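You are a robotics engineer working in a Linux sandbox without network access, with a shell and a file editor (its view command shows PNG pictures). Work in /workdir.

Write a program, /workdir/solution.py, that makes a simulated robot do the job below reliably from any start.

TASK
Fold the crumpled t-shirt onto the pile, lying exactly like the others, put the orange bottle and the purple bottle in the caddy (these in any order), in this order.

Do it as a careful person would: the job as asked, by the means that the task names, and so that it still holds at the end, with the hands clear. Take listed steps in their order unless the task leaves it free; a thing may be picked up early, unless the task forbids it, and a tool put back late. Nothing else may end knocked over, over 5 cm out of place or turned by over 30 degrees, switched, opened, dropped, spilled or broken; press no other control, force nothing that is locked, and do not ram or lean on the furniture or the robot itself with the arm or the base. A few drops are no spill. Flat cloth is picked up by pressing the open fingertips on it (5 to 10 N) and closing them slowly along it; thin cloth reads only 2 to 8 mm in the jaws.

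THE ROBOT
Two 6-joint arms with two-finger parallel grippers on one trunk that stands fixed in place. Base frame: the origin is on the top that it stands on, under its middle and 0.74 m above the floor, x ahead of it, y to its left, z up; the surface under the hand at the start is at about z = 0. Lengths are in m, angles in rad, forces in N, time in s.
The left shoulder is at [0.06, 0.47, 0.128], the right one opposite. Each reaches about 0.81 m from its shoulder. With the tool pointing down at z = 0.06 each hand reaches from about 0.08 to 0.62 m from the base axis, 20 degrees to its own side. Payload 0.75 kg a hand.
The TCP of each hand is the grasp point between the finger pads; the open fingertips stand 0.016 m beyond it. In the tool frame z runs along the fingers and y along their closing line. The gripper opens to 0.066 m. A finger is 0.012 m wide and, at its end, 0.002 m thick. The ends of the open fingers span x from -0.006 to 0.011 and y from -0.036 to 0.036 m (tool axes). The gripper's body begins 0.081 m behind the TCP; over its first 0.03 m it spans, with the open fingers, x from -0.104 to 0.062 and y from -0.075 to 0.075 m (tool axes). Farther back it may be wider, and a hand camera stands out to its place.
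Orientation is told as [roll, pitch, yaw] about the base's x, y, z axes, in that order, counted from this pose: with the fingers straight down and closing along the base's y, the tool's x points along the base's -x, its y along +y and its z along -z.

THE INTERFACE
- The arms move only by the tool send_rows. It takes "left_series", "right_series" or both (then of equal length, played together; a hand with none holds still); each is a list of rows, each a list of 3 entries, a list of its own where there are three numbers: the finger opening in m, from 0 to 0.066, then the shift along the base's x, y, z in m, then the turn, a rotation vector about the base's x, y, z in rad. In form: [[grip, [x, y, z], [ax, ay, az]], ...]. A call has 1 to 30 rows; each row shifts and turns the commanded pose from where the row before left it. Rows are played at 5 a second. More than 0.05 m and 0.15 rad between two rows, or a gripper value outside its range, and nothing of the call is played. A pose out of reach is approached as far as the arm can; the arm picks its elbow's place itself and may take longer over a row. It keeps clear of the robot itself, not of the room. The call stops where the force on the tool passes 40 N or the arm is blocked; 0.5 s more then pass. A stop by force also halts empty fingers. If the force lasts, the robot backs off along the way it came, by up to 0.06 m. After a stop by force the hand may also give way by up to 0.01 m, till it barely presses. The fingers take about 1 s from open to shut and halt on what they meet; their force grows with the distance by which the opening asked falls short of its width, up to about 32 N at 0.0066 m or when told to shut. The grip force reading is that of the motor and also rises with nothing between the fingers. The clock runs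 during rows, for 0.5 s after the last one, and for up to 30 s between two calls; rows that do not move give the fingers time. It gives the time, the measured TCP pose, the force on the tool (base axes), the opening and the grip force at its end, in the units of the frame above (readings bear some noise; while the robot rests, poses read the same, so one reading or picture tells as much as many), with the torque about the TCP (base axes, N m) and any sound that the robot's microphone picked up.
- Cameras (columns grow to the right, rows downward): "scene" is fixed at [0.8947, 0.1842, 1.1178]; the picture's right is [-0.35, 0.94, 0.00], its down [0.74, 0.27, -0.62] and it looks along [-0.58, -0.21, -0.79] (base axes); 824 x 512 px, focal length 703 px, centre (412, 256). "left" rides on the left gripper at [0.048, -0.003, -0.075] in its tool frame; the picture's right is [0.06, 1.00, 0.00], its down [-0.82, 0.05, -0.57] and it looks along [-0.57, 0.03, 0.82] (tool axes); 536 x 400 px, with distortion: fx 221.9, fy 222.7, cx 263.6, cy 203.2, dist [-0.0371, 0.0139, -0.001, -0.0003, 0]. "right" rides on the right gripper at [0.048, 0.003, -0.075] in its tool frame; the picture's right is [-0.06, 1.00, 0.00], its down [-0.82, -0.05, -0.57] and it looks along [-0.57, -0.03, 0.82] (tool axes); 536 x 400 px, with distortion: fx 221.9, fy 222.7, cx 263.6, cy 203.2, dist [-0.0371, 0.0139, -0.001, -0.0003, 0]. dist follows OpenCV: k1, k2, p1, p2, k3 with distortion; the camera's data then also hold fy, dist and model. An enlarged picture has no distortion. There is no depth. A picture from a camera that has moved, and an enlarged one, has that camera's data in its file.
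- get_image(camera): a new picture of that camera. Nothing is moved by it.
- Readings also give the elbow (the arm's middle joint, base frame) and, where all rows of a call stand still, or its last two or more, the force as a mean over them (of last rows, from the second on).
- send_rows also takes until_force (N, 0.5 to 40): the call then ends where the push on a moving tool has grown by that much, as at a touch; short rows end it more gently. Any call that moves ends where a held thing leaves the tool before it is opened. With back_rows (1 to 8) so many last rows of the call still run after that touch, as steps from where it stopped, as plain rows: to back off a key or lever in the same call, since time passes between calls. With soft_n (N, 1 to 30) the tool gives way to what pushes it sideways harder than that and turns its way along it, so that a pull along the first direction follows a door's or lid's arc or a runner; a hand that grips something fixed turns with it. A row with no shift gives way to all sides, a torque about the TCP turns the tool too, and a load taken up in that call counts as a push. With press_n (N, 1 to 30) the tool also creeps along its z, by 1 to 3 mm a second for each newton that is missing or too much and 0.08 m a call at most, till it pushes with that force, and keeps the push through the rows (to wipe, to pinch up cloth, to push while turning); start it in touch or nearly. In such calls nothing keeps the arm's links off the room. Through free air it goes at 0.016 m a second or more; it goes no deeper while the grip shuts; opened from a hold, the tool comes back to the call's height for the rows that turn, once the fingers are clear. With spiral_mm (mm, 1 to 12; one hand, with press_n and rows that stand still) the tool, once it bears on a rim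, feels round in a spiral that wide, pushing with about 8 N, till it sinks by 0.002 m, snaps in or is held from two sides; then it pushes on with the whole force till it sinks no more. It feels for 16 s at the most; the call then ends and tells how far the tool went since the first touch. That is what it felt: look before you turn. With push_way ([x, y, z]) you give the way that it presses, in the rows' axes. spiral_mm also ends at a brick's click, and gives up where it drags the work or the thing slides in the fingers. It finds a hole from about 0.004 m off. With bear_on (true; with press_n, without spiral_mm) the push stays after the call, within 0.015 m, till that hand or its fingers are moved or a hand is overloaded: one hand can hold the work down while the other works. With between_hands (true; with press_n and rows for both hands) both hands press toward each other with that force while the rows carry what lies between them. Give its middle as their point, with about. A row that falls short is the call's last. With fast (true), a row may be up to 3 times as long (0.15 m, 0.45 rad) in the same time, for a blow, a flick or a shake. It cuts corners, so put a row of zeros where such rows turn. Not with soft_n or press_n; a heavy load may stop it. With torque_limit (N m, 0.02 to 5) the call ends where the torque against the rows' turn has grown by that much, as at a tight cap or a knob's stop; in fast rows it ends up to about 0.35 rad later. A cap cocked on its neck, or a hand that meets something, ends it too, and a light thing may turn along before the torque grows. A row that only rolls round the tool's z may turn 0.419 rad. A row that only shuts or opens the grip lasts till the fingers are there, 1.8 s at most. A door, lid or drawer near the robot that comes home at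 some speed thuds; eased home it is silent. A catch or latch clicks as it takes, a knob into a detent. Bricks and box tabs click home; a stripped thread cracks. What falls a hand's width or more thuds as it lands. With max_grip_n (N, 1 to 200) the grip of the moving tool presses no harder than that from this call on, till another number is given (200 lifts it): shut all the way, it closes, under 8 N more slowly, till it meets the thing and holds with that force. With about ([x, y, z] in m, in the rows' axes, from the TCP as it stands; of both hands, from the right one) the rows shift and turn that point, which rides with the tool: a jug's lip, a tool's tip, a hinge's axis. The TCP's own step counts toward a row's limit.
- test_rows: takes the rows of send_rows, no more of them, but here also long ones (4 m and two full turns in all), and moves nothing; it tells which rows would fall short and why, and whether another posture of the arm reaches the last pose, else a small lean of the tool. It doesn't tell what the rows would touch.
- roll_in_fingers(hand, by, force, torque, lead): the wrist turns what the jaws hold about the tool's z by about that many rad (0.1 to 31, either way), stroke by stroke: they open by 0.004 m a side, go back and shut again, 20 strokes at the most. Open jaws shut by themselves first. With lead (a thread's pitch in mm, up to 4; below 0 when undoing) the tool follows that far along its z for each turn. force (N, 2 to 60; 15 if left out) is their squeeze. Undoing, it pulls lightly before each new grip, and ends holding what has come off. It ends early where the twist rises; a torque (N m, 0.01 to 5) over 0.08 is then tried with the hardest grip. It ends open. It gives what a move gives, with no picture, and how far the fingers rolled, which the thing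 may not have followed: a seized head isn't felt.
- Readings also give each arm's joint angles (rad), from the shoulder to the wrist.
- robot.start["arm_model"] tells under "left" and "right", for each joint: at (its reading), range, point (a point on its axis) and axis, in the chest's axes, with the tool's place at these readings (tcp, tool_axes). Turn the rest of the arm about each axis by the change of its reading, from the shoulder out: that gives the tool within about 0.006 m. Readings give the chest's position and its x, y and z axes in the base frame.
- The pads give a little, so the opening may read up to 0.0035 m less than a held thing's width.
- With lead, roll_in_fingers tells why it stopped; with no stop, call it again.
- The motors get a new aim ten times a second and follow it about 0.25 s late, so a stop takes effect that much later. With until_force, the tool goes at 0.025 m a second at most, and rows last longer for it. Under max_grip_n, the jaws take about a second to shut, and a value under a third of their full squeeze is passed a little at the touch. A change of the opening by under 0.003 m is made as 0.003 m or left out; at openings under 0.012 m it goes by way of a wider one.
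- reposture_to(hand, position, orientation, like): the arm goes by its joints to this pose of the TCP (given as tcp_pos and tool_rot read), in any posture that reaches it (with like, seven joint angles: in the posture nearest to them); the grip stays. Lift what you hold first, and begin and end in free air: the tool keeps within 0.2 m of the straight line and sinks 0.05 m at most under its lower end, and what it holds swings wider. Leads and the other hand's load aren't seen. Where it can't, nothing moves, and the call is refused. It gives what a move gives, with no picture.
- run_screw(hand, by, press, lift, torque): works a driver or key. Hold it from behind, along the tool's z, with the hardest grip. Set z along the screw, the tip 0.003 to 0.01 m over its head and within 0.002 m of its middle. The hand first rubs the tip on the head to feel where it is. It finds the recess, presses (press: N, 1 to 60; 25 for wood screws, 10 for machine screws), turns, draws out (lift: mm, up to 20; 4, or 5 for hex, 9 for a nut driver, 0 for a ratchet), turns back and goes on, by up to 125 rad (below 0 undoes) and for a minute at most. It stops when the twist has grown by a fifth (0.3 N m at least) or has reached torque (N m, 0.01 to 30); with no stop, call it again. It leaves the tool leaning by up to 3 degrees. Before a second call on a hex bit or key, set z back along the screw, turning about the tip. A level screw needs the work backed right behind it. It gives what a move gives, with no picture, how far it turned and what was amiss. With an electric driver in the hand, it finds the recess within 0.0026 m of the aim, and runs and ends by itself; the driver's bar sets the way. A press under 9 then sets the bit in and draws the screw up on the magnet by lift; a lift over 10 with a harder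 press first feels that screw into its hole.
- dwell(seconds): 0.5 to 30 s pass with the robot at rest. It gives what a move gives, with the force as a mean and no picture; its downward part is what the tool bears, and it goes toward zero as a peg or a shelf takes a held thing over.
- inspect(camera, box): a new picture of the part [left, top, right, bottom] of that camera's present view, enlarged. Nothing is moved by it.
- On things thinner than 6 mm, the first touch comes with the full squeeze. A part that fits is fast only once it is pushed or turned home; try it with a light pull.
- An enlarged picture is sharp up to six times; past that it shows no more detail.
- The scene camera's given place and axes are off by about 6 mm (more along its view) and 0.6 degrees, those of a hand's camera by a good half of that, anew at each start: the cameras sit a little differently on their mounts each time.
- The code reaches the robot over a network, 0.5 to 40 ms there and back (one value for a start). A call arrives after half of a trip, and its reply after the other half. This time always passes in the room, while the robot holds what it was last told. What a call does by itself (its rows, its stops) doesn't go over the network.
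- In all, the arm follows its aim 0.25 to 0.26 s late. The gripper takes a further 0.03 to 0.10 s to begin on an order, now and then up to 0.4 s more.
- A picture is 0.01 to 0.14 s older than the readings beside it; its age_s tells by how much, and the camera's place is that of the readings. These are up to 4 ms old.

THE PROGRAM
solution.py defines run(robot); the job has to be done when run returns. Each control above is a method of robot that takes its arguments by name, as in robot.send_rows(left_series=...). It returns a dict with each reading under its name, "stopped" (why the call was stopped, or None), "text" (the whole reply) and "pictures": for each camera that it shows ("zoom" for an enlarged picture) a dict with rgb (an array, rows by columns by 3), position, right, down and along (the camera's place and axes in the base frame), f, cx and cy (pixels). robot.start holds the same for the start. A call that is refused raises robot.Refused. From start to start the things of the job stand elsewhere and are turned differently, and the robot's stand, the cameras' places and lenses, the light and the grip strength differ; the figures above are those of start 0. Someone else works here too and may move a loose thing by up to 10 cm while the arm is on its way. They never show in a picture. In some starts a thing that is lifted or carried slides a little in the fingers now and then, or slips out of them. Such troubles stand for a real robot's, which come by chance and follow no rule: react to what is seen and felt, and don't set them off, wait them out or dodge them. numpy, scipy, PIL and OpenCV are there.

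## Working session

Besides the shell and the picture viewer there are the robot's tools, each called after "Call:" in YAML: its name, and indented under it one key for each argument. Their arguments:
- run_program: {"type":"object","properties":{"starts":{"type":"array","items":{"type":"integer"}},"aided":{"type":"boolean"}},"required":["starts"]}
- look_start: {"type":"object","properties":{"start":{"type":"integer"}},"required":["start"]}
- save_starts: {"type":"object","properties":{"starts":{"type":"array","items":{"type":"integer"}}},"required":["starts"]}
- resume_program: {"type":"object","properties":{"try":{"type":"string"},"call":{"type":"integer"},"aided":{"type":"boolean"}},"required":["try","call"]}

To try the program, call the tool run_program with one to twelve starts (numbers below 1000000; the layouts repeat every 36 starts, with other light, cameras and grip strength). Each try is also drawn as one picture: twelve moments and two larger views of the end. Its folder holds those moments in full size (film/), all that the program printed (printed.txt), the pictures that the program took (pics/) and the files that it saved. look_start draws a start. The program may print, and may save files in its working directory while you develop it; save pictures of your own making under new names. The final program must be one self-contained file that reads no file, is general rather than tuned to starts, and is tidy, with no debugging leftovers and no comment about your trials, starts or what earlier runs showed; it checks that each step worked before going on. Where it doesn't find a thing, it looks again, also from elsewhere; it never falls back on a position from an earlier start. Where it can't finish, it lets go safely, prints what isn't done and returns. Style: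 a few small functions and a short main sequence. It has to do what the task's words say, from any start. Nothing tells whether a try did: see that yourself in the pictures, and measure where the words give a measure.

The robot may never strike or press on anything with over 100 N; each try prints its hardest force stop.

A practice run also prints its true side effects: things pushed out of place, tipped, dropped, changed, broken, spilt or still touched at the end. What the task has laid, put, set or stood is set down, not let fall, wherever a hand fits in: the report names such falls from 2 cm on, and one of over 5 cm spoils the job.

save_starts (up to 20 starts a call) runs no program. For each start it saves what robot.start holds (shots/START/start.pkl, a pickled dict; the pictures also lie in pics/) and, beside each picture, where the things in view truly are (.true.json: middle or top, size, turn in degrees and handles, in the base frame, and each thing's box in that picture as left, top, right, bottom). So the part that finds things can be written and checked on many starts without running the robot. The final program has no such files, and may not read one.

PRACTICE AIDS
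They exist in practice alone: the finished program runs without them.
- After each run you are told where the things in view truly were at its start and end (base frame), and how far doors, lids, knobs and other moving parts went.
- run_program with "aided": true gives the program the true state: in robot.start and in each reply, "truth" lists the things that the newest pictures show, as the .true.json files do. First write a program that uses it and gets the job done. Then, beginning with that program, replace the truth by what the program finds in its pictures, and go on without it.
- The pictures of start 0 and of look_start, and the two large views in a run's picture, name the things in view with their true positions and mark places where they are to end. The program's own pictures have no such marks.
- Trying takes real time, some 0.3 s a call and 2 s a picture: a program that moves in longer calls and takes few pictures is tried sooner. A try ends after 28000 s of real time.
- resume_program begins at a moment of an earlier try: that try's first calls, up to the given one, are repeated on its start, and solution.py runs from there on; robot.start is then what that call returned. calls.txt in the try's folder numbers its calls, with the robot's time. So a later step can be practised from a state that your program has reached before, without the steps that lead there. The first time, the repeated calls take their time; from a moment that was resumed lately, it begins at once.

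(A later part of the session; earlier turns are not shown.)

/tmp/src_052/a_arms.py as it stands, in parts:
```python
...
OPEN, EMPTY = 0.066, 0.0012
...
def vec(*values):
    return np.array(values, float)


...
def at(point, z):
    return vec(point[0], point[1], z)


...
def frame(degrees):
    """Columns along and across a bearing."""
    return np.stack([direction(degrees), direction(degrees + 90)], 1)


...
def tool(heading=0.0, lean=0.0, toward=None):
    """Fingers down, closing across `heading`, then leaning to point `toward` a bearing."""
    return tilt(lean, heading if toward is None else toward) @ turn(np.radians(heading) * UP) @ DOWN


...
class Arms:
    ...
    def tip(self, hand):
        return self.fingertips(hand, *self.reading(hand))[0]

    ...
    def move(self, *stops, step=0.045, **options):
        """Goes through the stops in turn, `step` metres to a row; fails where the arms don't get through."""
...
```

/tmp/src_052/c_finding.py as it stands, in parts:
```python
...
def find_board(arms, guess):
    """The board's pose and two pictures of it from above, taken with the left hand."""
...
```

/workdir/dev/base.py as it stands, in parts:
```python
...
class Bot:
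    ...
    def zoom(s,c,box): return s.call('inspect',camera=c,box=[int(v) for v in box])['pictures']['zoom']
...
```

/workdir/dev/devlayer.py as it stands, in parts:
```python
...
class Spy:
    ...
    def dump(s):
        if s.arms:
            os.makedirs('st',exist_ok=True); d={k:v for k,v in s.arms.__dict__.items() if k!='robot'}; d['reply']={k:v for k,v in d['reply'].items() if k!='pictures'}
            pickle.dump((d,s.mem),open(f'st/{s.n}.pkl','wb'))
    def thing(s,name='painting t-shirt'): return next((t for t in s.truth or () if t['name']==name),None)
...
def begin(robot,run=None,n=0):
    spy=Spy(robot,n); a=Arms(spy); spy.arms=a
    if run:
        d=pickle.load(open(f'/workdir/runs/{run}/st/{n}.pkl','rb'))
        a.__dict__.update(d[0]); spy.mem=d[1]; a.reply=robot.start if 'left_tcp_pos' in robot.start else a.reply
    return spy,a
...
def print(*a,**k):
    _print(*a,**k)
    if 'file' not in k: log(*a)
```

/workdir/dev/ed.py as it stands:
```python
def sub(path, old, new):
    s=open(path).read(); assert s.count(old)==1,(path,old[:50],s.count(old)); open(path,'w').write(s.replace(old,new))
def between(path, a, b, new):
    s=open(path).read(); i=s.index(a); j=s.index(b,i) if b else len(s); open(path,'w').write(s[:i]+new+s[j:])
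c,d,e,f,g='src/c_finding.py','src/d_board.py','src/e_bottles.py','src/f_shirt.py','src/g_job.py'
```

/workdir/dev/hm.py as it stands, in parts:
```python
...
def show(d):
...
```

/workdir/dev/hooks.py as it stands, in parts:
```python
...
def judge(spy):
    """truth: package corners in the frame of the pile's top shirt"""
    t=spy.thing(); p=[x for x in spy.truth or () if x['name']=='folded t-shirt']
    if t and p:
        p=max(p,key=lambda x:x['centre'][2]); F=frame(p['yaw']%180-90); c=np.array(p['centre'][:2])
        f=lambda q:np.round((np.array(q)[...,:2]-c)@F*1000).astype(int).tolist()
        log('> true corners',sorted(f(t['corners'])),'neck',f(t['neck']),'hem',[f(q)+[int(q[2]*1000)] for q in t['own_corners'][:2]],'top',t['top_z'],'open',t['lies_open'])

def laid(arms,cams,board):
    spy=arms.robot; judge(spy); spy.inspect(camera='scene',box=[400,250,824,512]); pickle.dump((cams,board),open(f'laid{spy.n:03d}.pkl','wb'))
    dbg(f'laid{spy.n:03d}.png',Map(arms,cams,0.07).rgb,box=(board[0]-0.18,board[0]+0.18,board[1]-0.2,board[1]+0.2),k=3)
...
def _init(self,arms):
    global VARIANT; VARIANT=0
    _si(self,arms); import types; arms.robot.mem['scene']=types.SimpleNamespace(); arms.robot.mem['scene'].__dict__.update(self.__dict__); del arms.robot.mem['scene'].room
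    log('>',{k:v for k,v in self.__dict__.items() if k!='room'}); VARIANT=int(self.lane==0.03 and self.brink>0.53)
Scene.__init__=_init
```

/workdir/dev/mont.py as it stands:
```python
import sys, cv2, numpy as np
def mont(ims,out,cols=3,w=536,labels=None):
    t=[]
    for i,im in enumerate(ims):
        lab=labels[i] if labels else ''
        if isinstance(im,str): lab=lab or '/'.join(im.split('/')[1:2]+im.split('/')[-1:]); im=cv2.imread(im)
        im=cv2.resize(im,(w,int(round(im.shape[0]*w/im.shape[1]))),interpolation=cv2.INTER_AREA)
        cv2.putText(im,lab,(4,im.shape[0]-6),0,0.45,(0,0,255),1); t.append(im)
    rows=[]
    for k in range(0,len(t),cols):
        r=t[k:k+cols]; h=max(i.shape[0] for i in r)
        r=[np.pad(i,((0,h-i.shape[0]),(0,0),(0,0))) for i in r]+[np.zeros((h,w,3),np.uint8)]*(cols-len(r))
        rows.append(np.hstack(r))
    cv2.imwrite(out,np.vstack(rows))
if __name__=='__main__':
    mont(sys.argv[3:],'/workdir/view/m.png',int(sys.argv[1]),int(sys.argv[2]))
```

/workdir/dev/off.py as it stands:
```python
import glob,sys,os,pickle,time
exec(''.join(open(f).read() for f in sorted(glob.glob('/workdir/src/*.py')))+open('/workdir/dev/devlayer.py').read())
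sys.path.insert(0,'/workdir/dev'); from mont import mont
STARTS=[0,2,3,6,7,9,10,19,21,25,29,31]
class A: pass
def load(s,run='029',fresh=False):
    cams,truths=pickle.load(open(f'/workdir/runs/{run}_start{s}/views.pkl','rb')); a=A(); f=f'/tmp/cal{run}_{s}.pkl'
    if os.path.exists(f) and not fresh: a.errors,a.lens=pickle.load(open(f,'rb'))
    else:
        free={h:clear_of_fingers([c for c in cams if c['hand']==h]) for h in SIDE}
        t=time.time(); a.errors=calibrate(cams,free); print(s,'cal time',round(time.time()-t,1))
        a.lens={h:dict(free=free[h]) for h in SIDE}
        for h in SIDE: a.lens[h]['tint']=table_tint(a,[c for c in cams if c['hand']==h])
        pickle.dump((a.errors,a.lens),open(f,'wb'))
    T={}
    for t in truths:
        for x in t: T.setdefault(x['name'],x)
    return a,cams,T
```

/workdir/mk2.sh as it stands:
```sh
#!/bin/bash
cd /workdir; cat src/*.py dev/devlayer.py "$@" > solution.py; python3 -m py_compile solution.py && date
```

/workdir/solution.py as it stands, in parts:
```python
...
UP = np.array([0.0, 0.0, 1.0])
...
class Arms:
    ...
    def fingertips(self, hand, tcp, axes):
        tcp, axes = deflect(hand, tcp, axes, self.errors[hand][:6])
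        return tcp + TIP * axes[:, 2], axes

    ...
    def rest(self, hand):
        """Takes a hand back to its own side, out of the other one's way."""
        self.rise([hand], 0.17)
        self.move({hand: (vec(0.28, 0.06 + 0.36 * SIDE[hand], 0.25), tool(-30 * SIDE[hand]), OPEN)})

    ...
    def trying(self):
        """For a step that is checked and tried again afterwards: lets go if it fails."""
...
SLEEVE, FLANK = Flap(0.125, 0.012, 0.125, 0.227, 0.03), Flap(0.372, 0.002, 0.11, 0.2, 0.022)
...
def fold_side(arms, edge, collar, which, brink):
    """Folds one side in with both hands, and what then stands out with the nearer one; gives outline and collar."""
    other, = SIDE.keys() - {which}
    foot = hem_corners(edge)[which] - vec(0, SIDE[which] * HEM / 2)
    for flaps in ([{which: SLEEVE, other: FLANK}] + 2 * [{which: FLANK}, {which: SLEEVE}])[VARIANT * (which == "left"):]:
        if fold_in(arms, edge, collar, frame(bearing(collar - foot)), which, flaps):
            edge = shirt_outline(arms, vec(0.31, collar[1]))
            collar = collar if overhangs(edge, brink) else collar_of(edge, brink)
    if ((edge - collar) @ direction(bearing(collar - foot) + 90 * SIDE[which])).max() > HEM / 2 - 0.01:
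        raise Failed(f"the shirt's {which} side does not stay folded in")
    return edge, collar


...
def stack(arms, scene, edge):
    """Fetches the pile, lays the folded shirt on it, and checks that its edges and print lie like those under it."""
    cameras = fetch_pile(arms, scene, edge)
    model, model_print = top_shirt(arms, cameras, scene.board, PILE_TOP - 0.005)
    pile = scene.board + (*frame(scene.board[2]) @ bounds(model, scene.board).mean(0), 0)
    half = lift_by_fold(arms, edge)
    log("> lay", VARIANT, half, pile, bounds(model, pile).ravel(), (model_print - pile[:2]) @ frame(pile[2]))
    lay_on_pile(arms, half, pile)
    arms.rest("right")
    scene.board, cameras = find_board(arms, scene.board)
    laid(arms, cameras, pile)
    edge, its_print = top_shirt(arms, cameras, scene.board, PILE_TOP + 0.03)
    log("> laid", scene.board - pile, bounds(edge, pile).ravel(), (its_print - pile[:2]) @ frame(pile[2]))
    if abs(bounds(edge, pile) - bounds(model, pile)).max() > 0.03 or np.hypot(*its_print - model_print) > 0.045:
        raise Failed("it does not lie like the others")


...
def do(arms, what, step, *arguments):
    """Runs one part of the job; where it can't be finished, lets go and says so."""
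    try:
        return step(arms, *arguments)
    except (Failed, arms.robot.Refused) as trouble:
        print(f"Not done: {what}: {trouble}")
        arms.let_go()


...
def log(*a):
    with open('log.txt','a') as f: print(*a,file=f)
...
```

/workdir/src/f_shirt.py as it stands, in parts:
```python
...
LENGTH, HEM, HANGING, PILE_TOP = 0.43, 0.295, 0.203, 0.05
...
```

View /workdir/view/m.png

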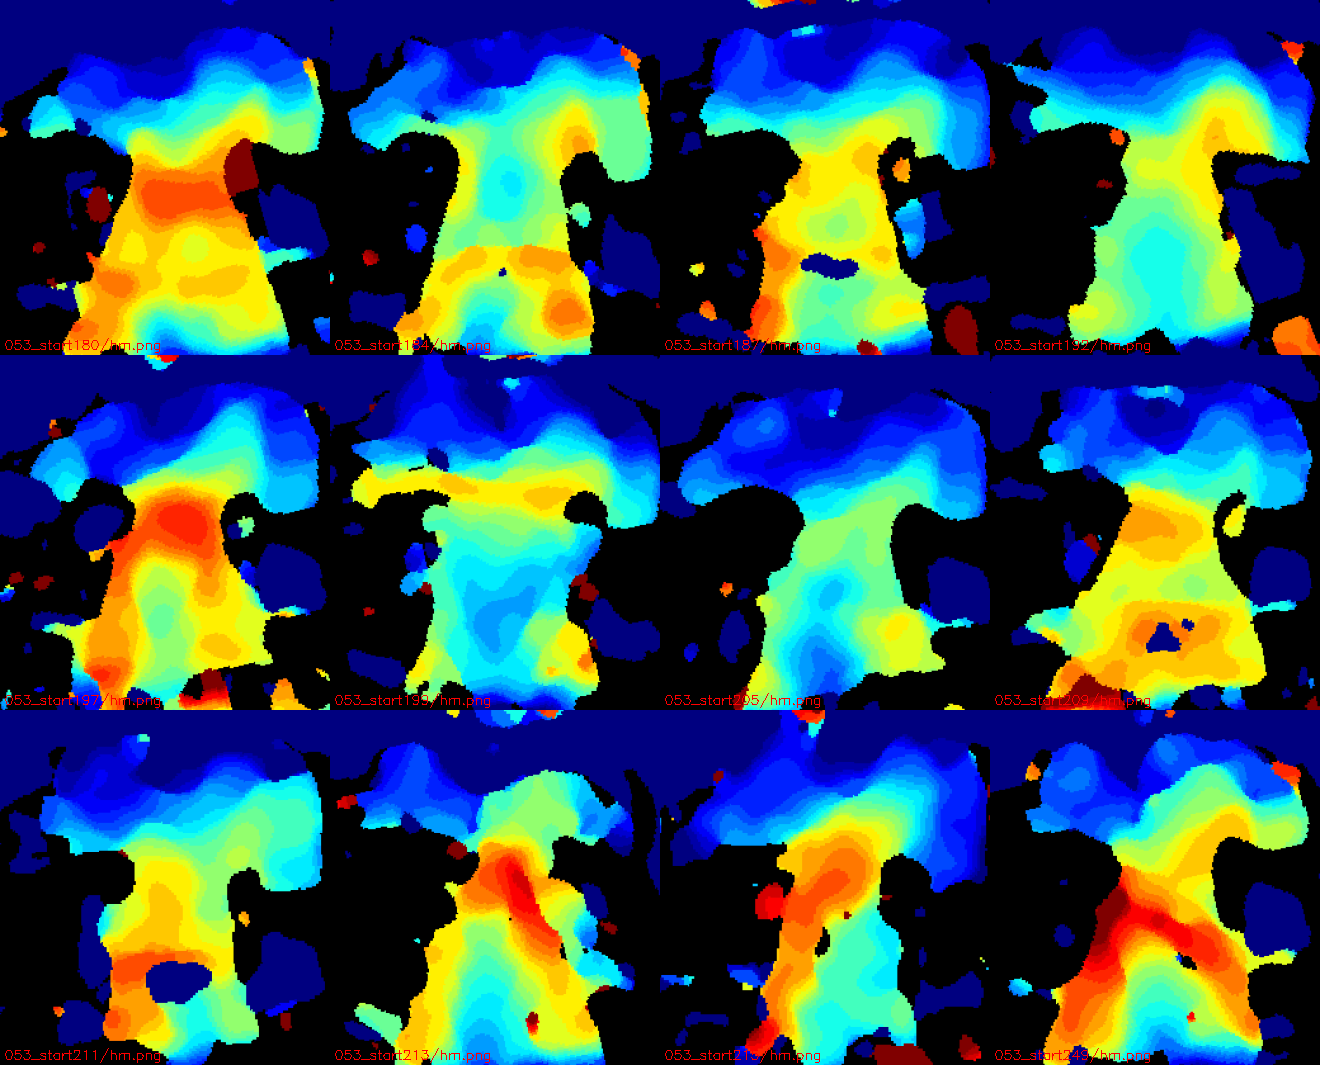

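```bash
cd /workdir; grep -n 'lay_on_pile\|find_board\|> lay' runs/053_start249/log.txt | cut -c1-140 | tail -12; cat > dev/t2.py <<'E'
def run(robot):
    spy,arms=begin(robot,'053_start249',151)
    pile=vec(0.319,0.284,-12.814)
    def report():
        _,cams=find_board(arms,pile); judge(spy); t=spy.thing(); print(t['top_z'],t['centre'],t['neck'])
        pickle.dump((cams,pile),open(f'laid{spy.n:03d}.pkl','wb')); spy.inspect(camera='scene',box=[400,250,824,512])
    def pat(along,across,force):
        p=pile[:2]+frame(pile[2])@vec(along,across)
        arms.move({'left':(at(p,0.11),tool(pile[2]),OPEN)})
        arms.move({'left':(at(p,0.07),)},step=0.01)
        arms.move(*3*[{'left':()}],press_n=force,push_way=[0,0,-1]); print(np.round(arms.tip('left'),3),arms.reply['left_ft_force'])
        arms.move({'left':(at(p,0.11),)},step=0.02)
    report()
    for a,c in ((-0.03,0),(0.0,-0.02),(0.04,-0.03),(0.04,0.03),(0.09,-0.035),(0.09,0.035)): pat(a,c,6)
    report()
E
./mk2.sh dev/hooks.py dev/t2.py
```

```text
111:[134] find_board.look:425 t=201.5 w=1477 | l [186 235 317] F[-3  3 -3] g0.0659 
112:[136] find_board.look:425 t=203.1 w=1480 | l [218 377 313] F[ 2 -2  2] g0.0659 
117:> lay 0 0.07800000000000008 [  0.319   0.284 -12.814] [-0.113 -0.093  0.113  0.093] [0.072 0.002]
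118:[142] stack.lay_on_pile:1059 t=217.2 w=1601 | l [234 382 314] F[ 3 -2  2] g0.0059 | r [194 228 308] F[-1 -8 -3] g0.0053 
119:[143] stack.lay_on_pile:1061 t=221.4 w=1652 | l [405 346  73] F[-3  0  1] g0.0059 | r [377 188  81] F[-1 -5  1] g0.0053 
120:[144] lay_on_pile.unroll:873 t=222.5 w=1667 | l [415 343  75] F[-4  0 -1] g0.016 | r [381 189  75] F[ -5 -10   0] g0.0163 
121:[145] lay_on_pile.unroll:874 t=224.7 w=1688 | l [462 330  91] F[-4 -1  0] g0.0599 | r [426 180  92] F[-1 -3  1] g0.0599 
122:[146] lay_on_pile.unroll:875 t=225.9 w=1699 | l [475 329 176] F[ 1  0 -2] g0.0599 | r [438 180 160] F[ 2  3 -3] g0.0599 
124:[148] find_board.look:425 t=232.4 w=1705 | l [188 233 322] F[-1  3 -4] g0.0659 
125:[150] find_board.look:425 t=234.0 w=1708 | l [221 380 312] F[ 2 -1  2] g0.0659 
135:[158] find_board.look:425 t=251.4 w=1753 | l [226 431 318] F[ 0  0 -2] g0.0659 
136:[160] find_board.look:425 t=253.0 w=1755 | l [207 582 312] F[-2 -2 -2] g0.0659 
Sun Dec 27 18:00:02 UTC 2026
```

Call:
resume_program:
  try: "053_start249"
  call: 151
  aided: true

```text
start 249: the program ran to its end; ended at 271 s after 35 calls; force stops 0; side effects: shirt board was pushed out of place; picture: runs/059_start249/film.png
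truly, at the start (base frame, m): painting t-shirt middle [0.276, 0.149, 0.032], its own corners (two of the hem, then the upper outer ends) [[0.35, 0.119, 0.001], [0.28, 0.143, 0.001], [0.273, 0.26, 0.001], [0.293, 0.056, 0.001]], the middle of its top edge [0.209, 0.205, 0.005], 21% lying open; orange bottle middle [0.411, -0.157, 0.044], turned 93.0 degrees; paint caddy top [0.259, -0.178, 0.004], turned 111.0 degrees; purple bottle middle [0.379, -0.256, 0.044], turned 118.0 degrees; caddy middle [0.259, -0.178, 0.02], turned 111.0 degrees
truly, at the end (base frame, m): painting t-shirt middle [0.34, 0.267, 0.065], its own corners (two of the hem, then the upper outer ends) [[0.277, 0.223, 0.051], [0.269, 0.338, 0.051], [0.296, 0.254, 0.058], [0.333, 0.209, 0.075]], the middle of its top edge [0.222, 0.294, 0.051], 29% lying open; orange bottle middle [0.476, -0.277, 0.044], turned 93.0 degrees; paint caddy top [0.259, -0.178, 0.004], turned 111.0 degrees; purple bottle middle [0.379, -0.256, 0.044], turned 118.0 degrees; caddy middle [0.259, -0.178, 0.02], turned 111.0 degrees; folded t-shirt middle [0.321, 0.282, 0.039], turned 78.0 degrees; folded t-shirt middle [0.313, 0.286, 0.018], turned 76.0 degrees; shirt board middle [0.316, 0.279, 0.004], turned 77.0 degrees
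0.1 [0.341, 0.267, 0.068] [0.224, 0.293, 0.051]
[0.29  0.291 0.064] [-0.2, -0.5, 3.0]
[0.318 0.261 0.068] [1.0, 0.3, 2.2]
[0.354 0.243 0.067] [0.8, -0.9, 3.1]
[0.364 0.304 0.071] [0.5, -0.4, 1.9]
[0.402 0.228 0.066] [0.7, -1.5, 1.5]
[0.414 0.298 0.07 ] [0.1, 0.4, 2.6]
0.092 [0.34, 0.267, 0.065] [0.222, 0.294, 0.051]
```

```bash
cd /workdir; cat > /tmp/h2.py <<'E'
import sys; R=sys.argv[1]; sys.argv=sys.argv[:1]; __name__='x'
exec(open('/workdir/dev/hm.py').read())
d=glob.glob(f'runs/{R}_start*')[0]; outs=[]
for f in sorted(glob.glob(d+'/laid*.pkl')):
    n=int(f[-7:-4]); t=f'/tmp/hm_{R}_{n}'; os.system(f'rm -rf {t}; mkdir -p {t}/st; cp {f} {t}/; cp {d}/st/{n}.pkl {t}/st/')
    outs.append(show(t))
os.system('python3 dev/mont.py 2 520 '+' '.join(outs+sorted(glob.glob(d+'/pics/*zoom.png'))))
E
python3 /tmp/h2.py 059; grep '^>' runs/059_start249/log.txt
```

```text
hm_059_155 [56. 80. 96.] 13.4
hm_059_185 [56. 76. 88.] 11.6
> true corners [[-82, -97], [-81, 85], [107, 82], [115, -93]] neck [-97, -9] hem [[-33, -65, 51], [-63, 44, 51]] top 0.1 open 0.29
> true corners [[-86, -97], [-86, 85], [106, 83], [115, -95]] neck [-99, -9] hem [[-31, -67, 51], [-63, 44, 51]] top 0.092 open 0.29
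```

View /workdir/view/m.png

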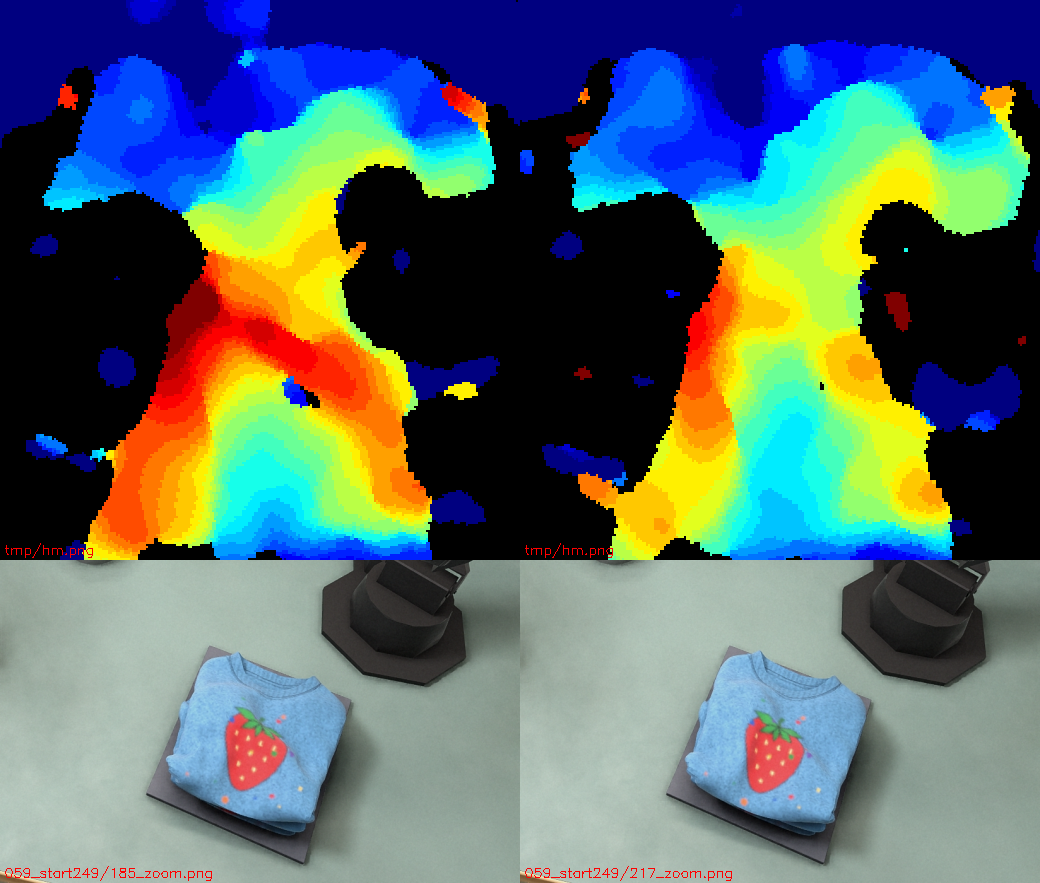

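```bash
cd /workdir; cat > dev/t2.py <<'E'
def pat_flat(arms, pile):
    stops = []
    for across, way in ((0.048, 1), (-0.048, -1)):
        for along in np.linspace(-0.055, 0.095, 6)[::way]:
            place = pile[:2] + frame(pile[2]) @ vec(along, across)
            above, below = ({"left": (at(place, PILE_TOP + up), tool(pile[2]), 0.048)} for up in (0.06, 0.0))
            stops += [above, below, {"left": ()}, above]
    arms.move(*stops, step=0.031)
def run(robot):
    spy,arms=begin(robot,'053_start249',151)
    pile=vec(0.319,0.284,-12.814)
    def report():
        _,cams=find_board(arms,pile); judge(spy); t=spy.thing(); print(t['top_z'],t['centre'],t['neck'])
        pickle.dump((cams,pile),open(f'laid{spy.n:03d}.pkl','wb')); spy.inspect(camera='scene',box=[560,300,780,470])
    pat_flat(arms,pile); report()
    pat_flat(arms,pile); report()
E
./mk2.sh dev/hooks.py dev/t2.py
```

```text
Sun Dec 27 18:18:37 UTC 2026
```

Call:
resume_program:
  try: "053_start249"
  call: 151
  aided: true

```text
start 249: the program ran to its end; ended at 278 s after 18 calls; force stops 0; side effects: shirt board was pushed out of place; picture: runs/060_start249/film.png
truly, at the start (base frame, m): painting t-shirt middle [0.276, 0.149, 0.032], its own corners (two of the hem, then the upper outer ends) [[0.35, 0.119, 0.001], [0.28, 0.143, 0.001], [0.273, 0.26, 0.001], [0.293, 0.056, 0.001]], the middle of its top edge [0.209, 0.205, 0.005], 21% lying open; orange bottle middle [0.411, -0.157, 0.044], turned 93.0 degrees; paint caddy top [0.259, -0.178, 0.004], turned 111.0 degrees; purple bottle middle [0.379, -0.256, 0.044], turned 118.0 degrees; caddy middle [0.259, -0.178, 0.02], turned 111.0 degrees
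truly, at the end (base frame, m): painting t-shirt middle [0.34, 0.261, 0.061], its own corners (two of the hem, then the upper outer ends) [[0.276, 0.218, 0.051], [0.269, 0.332, 0.051], [0.291, 0.245, 0.055], [0.333, 0.204, 0.072]], the middle of its top edge [0.22, 0.284, 0.051], 29% lying open; orange bottle middle [0.476, -0.277, 0.044], turned 93.0 degrees; paint caddy top [0.259, -0.178, 0.004], turned 111.0 degrees; purple bottle middle [0.379, -0.256, 0.044], turned 118.0 degrees; caddy middle [0.259, -0.178, 0.02], turned 111.0 degrees; folded t-shirt middle [0.321, 0.281, 0.039], turned 78.0 degrees; folded t-shirt middle [0.314, 0.286, 0.018], turned 76.0 degrees; shirt board middle [0.316, 0.279, 0.004], turned 77.0 degrees
0.086 [0.34, 0.264, 0.062] [0.22, 0.289, 0.051]
0.085 [0.34, 0.261, 0.061] [0.22, 0.284, 0.051]
```

```bash
cd /workdir; python3 /tmp/h2.py 060; grep '^>\|pat' runs/060_start249/log.txt | cut -c1-160
```

```text
hm_060_159 [56. 72. 84.] 10.8
hm_060_168 [56. 70. 84.] 10.3
[152] run.pat_flat:1247 t=240.6 w=32 | l [359 325 100] F[ 1  0 -2] g0.0477 
[153] run.pat_flat:1247 t=247.1 w=75 | l [343 227  59] F[-3  2 18] g0.0473 
[154] run.pat_flat:1247 t=251.8 w=110 | l [252 254 101] F[ 1  0 -2] g0.0477 
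> true corners [[-89, 83], [-87, -102], [105, 84], [120, -95]] neck [-100, -14] hem [[-31, -70, 51], [-62, 40, 51]] top 0.086 open 0.29
[161] run.pat_flat:1247 t=262.8 w=149 | l [357 325  99] F[ 1  0 -2] g0.0475 
[162] run.pat_flat:1247 t=269.3 w=188 | l [340 228  59] F[-3  2 19] g0.0469 
[163] run.pat_flat:1247 t=274.0 w=222 | l [250 253 101] F[ 1 -1 -3] g0.0475 
> true corners [[-91, 80], [-86, -104], [105, 84], [121, -98]] neck [-99, -18] hem [[-31, -71, 51], [-61, 39, 51]] top 0.085 open 0.29
```

View /workdir/view/m.png

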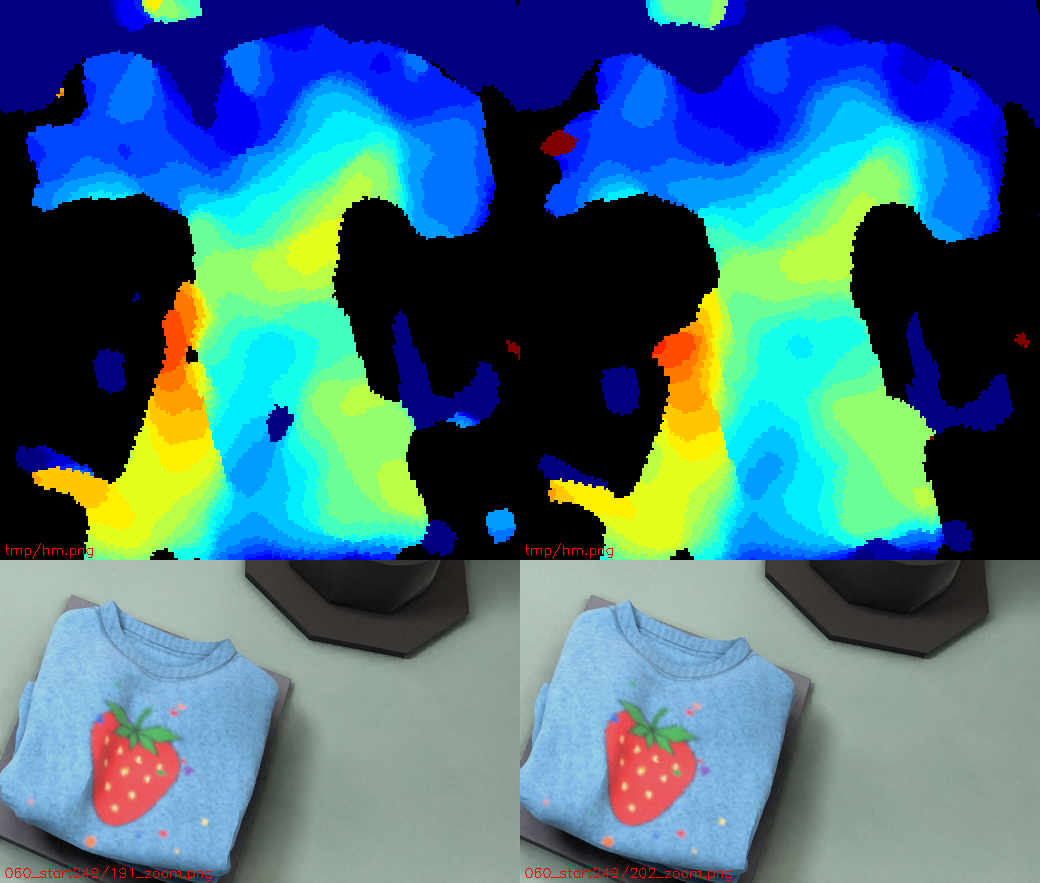

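```bash
cd /workdir; python3 - <<'E'
s=open('dev/t2.py').read()
s='''def pat_flat(arms, pile):
    stops = []
    for side in (1, -1):
        for along, across in zip(np.linspace(-0.055, 0.095, 7)[::side], 4 * (0.056, 0.032)):
            place = pile[:2] + frame(pile[2]) @ vec(along, side * across)
            above, below = ({"left": (at(place, PILE_TOP + up), tool(pile[2]), 0.048)} for up in (0.06, 0.008))
            stops += [above, below, {"left": ()}, above]
    arms.move(*stops, step=0.03)
'''+s[s.index('def run'):].replace("    pat_flat(arms,pile); report()\n","",1)
open('dev/t2.py','w').write(s)
E
./mk2.sh dev/hooks.py dev/t2.py
```

```text
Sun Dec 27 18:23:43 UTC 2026
```

Call:
resume_program:
  try: "053_start249"
  call: 151
  aided: true

```text
start 249: the program ran to its end; ended at 262 s after 10 calls; force stops 0; side effects: shirt board was pushed out of place; picture: runs/061_start249/film.png
truly, at the start (base frame, m): painting t-shirt middle [0.276, 0.149, 0.032], its own corners (two of the hem, then the upper outer ends) [[0.35, 0.119, 0.001], [0.28, 0.143, 0.001], [0.273, 0.26, 0.001], [0.293, 0.056, 0.001]], the middle of its top edge [0.209, 0.205, 0.005], 21% lying open; orange bottle middle [0.411, -0.157, 0.044], turned 93.0 degrees; paint caddy top [0.259, -0.178, 0.004], turned 111.0 degrees; purple bottle middle [0.379, -0.256, 0.044], turned 118.0 degrees; caddy middle [0.259, -0.178, 0.02], turned 111.0 degrees
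truly, at the end (base frame, m): painting t-shirt middle [0.341, 0.267, 0.062], its own corners (two of the hem, then the upper outer ends) [[0.276, 0.223, 0.051], [0.269, 0.338, 0.051], [0.295, 0.252, 0.054], [0.336, 0.212, 0.074]], the middle of its top edge [0.222, 0.295, 0.051], 29% lying open; orange bottle middle [0.476, -0.277, 0.044], turned 93.0 degrees; paint caddy top [0.259, -0.178, 0.004], turned 111.0 degrees; purple bottle middle [0.379, -0.256, 0.044], turned 118.0 degrees; caddy middle [0.259, -0.178, 0.02], turned 111.0 degrees; folded t-shirt middle [0.321, 0.282, 0.039], turned 78.0 degrees; folded t-shirt middle [0.313, 0.286, 0.018], turned 76.0 degrees; shirt board middle [0.316, 0.279, 0.004], turned 77.0 degrees
0.087 [0.341, 0.267, 0.062] [0.222, 0.295, 0.051]
```

```bash
cd /workdir; python3 /tmp/h2.py 061; grep '^>\|pat' runs/061_start249/log.txt | cut -c1-160
```

```text
hm_061_160 [56. 72. 84.] 10.8
[152] run.pat_flat:1247 t=240.6 w=49 | l [345 312  85] F[0 0 2] g0.0477 
[153] run.pat_flat:1247 t=247.1 w=97 | l [398 209  84] F[0 0 0] g0.0477 
[154] run.pat_flat:1247 t=253.6 w=155 | l [300 231  60] F[ 1 -1  4] g0.0477 
[155] run.pat_flat:1247 t=257.4 w=176 | l [250 245 101] F[ 1  0 -3] g0.0477 
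> true corners [[-89, 90], [-86, -97], [105, 86], [118, -93]] neck [-100, -8] hem [[-32, -67, 51], [-63, 44, 51]] top 0.087 open 0.29
```

View /workdir/view/m.png

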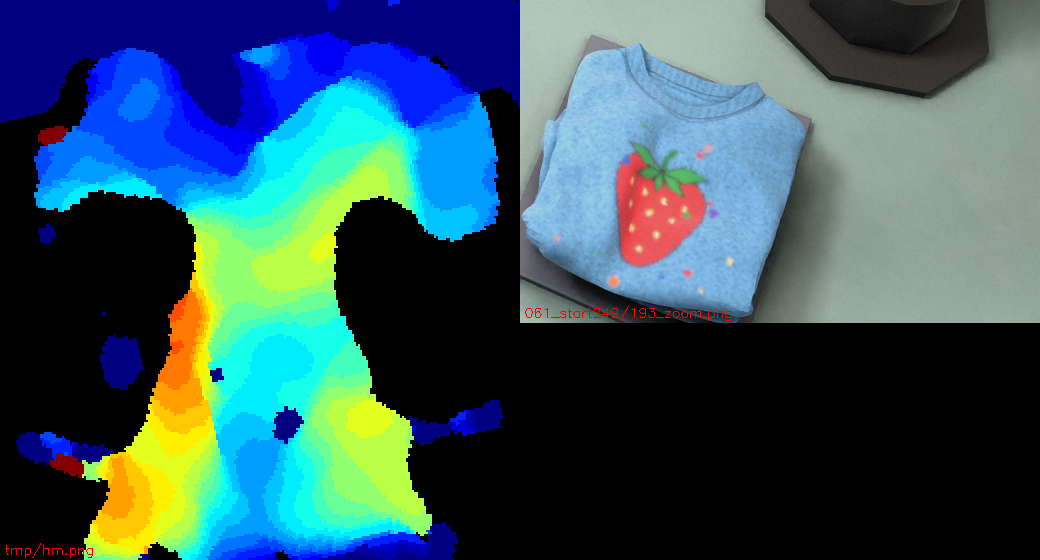

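```bash
cd /workdir; cat > /tmp/e.py <<'E'
exec(open('dev/ed.py').read())
sub(f,'''for flaps in ([{which: SLEEVE, other: FLANK}] + 2 * [{which: FLANK}, {which: SLEEVE}])[VARIANT * (which == "left"):]:''',
'''for flaps in [{which: SLEEVE, other: FLANK}] + 2 * [{which: FLANK}, {which: SLEEVE}]:''')
open(f,'a').write('''

def pat_flat(arms, pile):
    """Pats the laid shirt all over with the left hand's open fingertips."""
    stops = []
    for side in (1, -1):
        for along, across in zip(np.linspace(-0.055, 0.095, 7)[::side], 4 * (0.056, 0.032)):
            place = pile[:2] + frame(pile[2]) @ vec(along, side * across)
            above, below = ({"left": (at(place, PILE_TOP + up), tool(pile[2]), 0.048)} for up in (0.06, 0.008))
            stops += [above, below, {"left": ()}, above]
    arms.move({"left": (stops[0]["left"][0] + 0.06 * UP, tool(pile[2]))})
    arms.move(*stops, step=0.03)
''')
sub(g,'''    arms.rest("right")
    scene.board, cameras = find_board(arms, scene.board)
''','''    arms.rest("right")
    with arms.trying():
        pat_flat(arms, pile)
    scene.board, cameras = find_board(arms, scene.board)
''')
sub(g,'log("> lay", VARIANT, half','log("> lay", half')
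sub(g,'PILE_TOP + 0.03)','PILE_TOP + 0.025)')
sub(g,'except (Failed, arms.robot.Refused) as trouble:','except (Failed, ValueError, IndexError, arms.robot.Refused) as trouble:')
E
python3 /tmp/e.py; sed -i 's/; VARIANT=int(self.lane==0.03 and self.brink>0.53)//; /global VARIANT/d' dev/hooks.py
cat > final.sh <<'E'
#!/bin/bash
cd /workdir; cat src/*.py | grep -v '^ *log(\|^ *laid(' > solution.py; python3 -m py_compile solution.py && wc -l solution.py && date
E
chmod +x final.sh; ./final.sh; python3 -m pyflakes solution.py 2>&1 | head; python3 - <<'E'
import ast,re,builtins
s=open('/workdir/solution.py').read(); t=ast.parse(s)
names=[n.name for n in ast.walk(t) if isinstance(n,(ast.FunctionDef,ast.ClassDef))]
for n in t.body:
    if isinstance(n,ast.Assign): names+=[x.id for x in ast.walk(n.targets[0]) if isinstance(x,ast.Name)]
    if isinstance(n,(ast.Import,ast.ImportFrom)): names+=[a.asname or a.name for a in n.names]
print('unused',[n for n in names if len(re.findall(r'\b'+n+r'\b',s))<2])
stored={x.id for x in ast.walk(t) if isinstance(x,ast.Name) and isinstance(x.ctx,ast.Store)}|{a.arg for a in ast.walk(t) if isinstance(a,ast.arg)}|set(names)|set(dir(builtins))|{h.name for h in ast.walk(t) if isinstance(h,ast.ExceptHandler)}
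print('undefined',{x.id for x in ast.walk(t) if isinstance(x,ast.Name)}-stored)
for fn in ast.walk(t):
    if isinstance(fn,ast.FunctionDef):
        st={x.id for x in ast.walk(fn) if isinstance(x,ast.Name) and isinstance(x.ctx,ast.Store)}|{a.arg for a in fn.args.args}
        ld={x.id for x in ast.walk(fn) if isinstance(x,ast.Name) and isinstance(x.ctx,ast.Load)}
        if st-ld-{'_'}: print(fn.name,st-ld)
print([ (i+1,len(l)) for i,l in enumerate(s.split('\n')) if len(l)>120])
print(len(names), 'truth' in s)
E
```

```text
1155 solution.py
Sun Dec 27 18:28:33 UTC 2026
python3.13: No module named pyflakes
unused ['run']
undefined set()
[(164, 123), (744, 124), (808, 125), (821, 126), (848, 121), (1000, 127), (1052, 125)]
178 False
```

```bash
cd /workdir && ls && cat final.sh && wc -l solution.py src/*.py && awk 'length>120{print FILENAME": "FNR": "length}' solution.py src/*.py
```

```text
__pycache__
dev
final.sh
last.sh
log.txt
ltop.sh
mk.sh
mk2.sh
pics
runs
shots
show.sh
solution.py
src
start0
tools_starts.py
view
#!/bin/bash
cd /workdir; cat src/*.py | grep -v '^ *log(\|^ *laid(' > solution.py; python3 -m py_compile solution.py && wc -l solution.py && date
  1155 solution.py
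   210 src/a_arms.py
   193 src/b_vision.py
   174 src/c_finding.py
    82 src/d_board.py
   170 src/e_bottles.py
   248 src/f_shirt.py
    87 src/g_job.py
  2319 total
solution.py: 164: 123
solution.py: 744: 124
solution.py: 808: 125
solution.py: 821: 126
solution.py: 848: 121
solution.py: 1000: 127
solution.py: 1052: 125
src/a_arms.py: 164: 123
src/e_bottles.py: 88: 124
src/e_bottles.py: 153: 125
src/e_bottles.py: 166: 126
src/f_shirt.py: 23: 121
src/f_shirt.py: 177: 127
src/f_shirt.py: 229: 125
```

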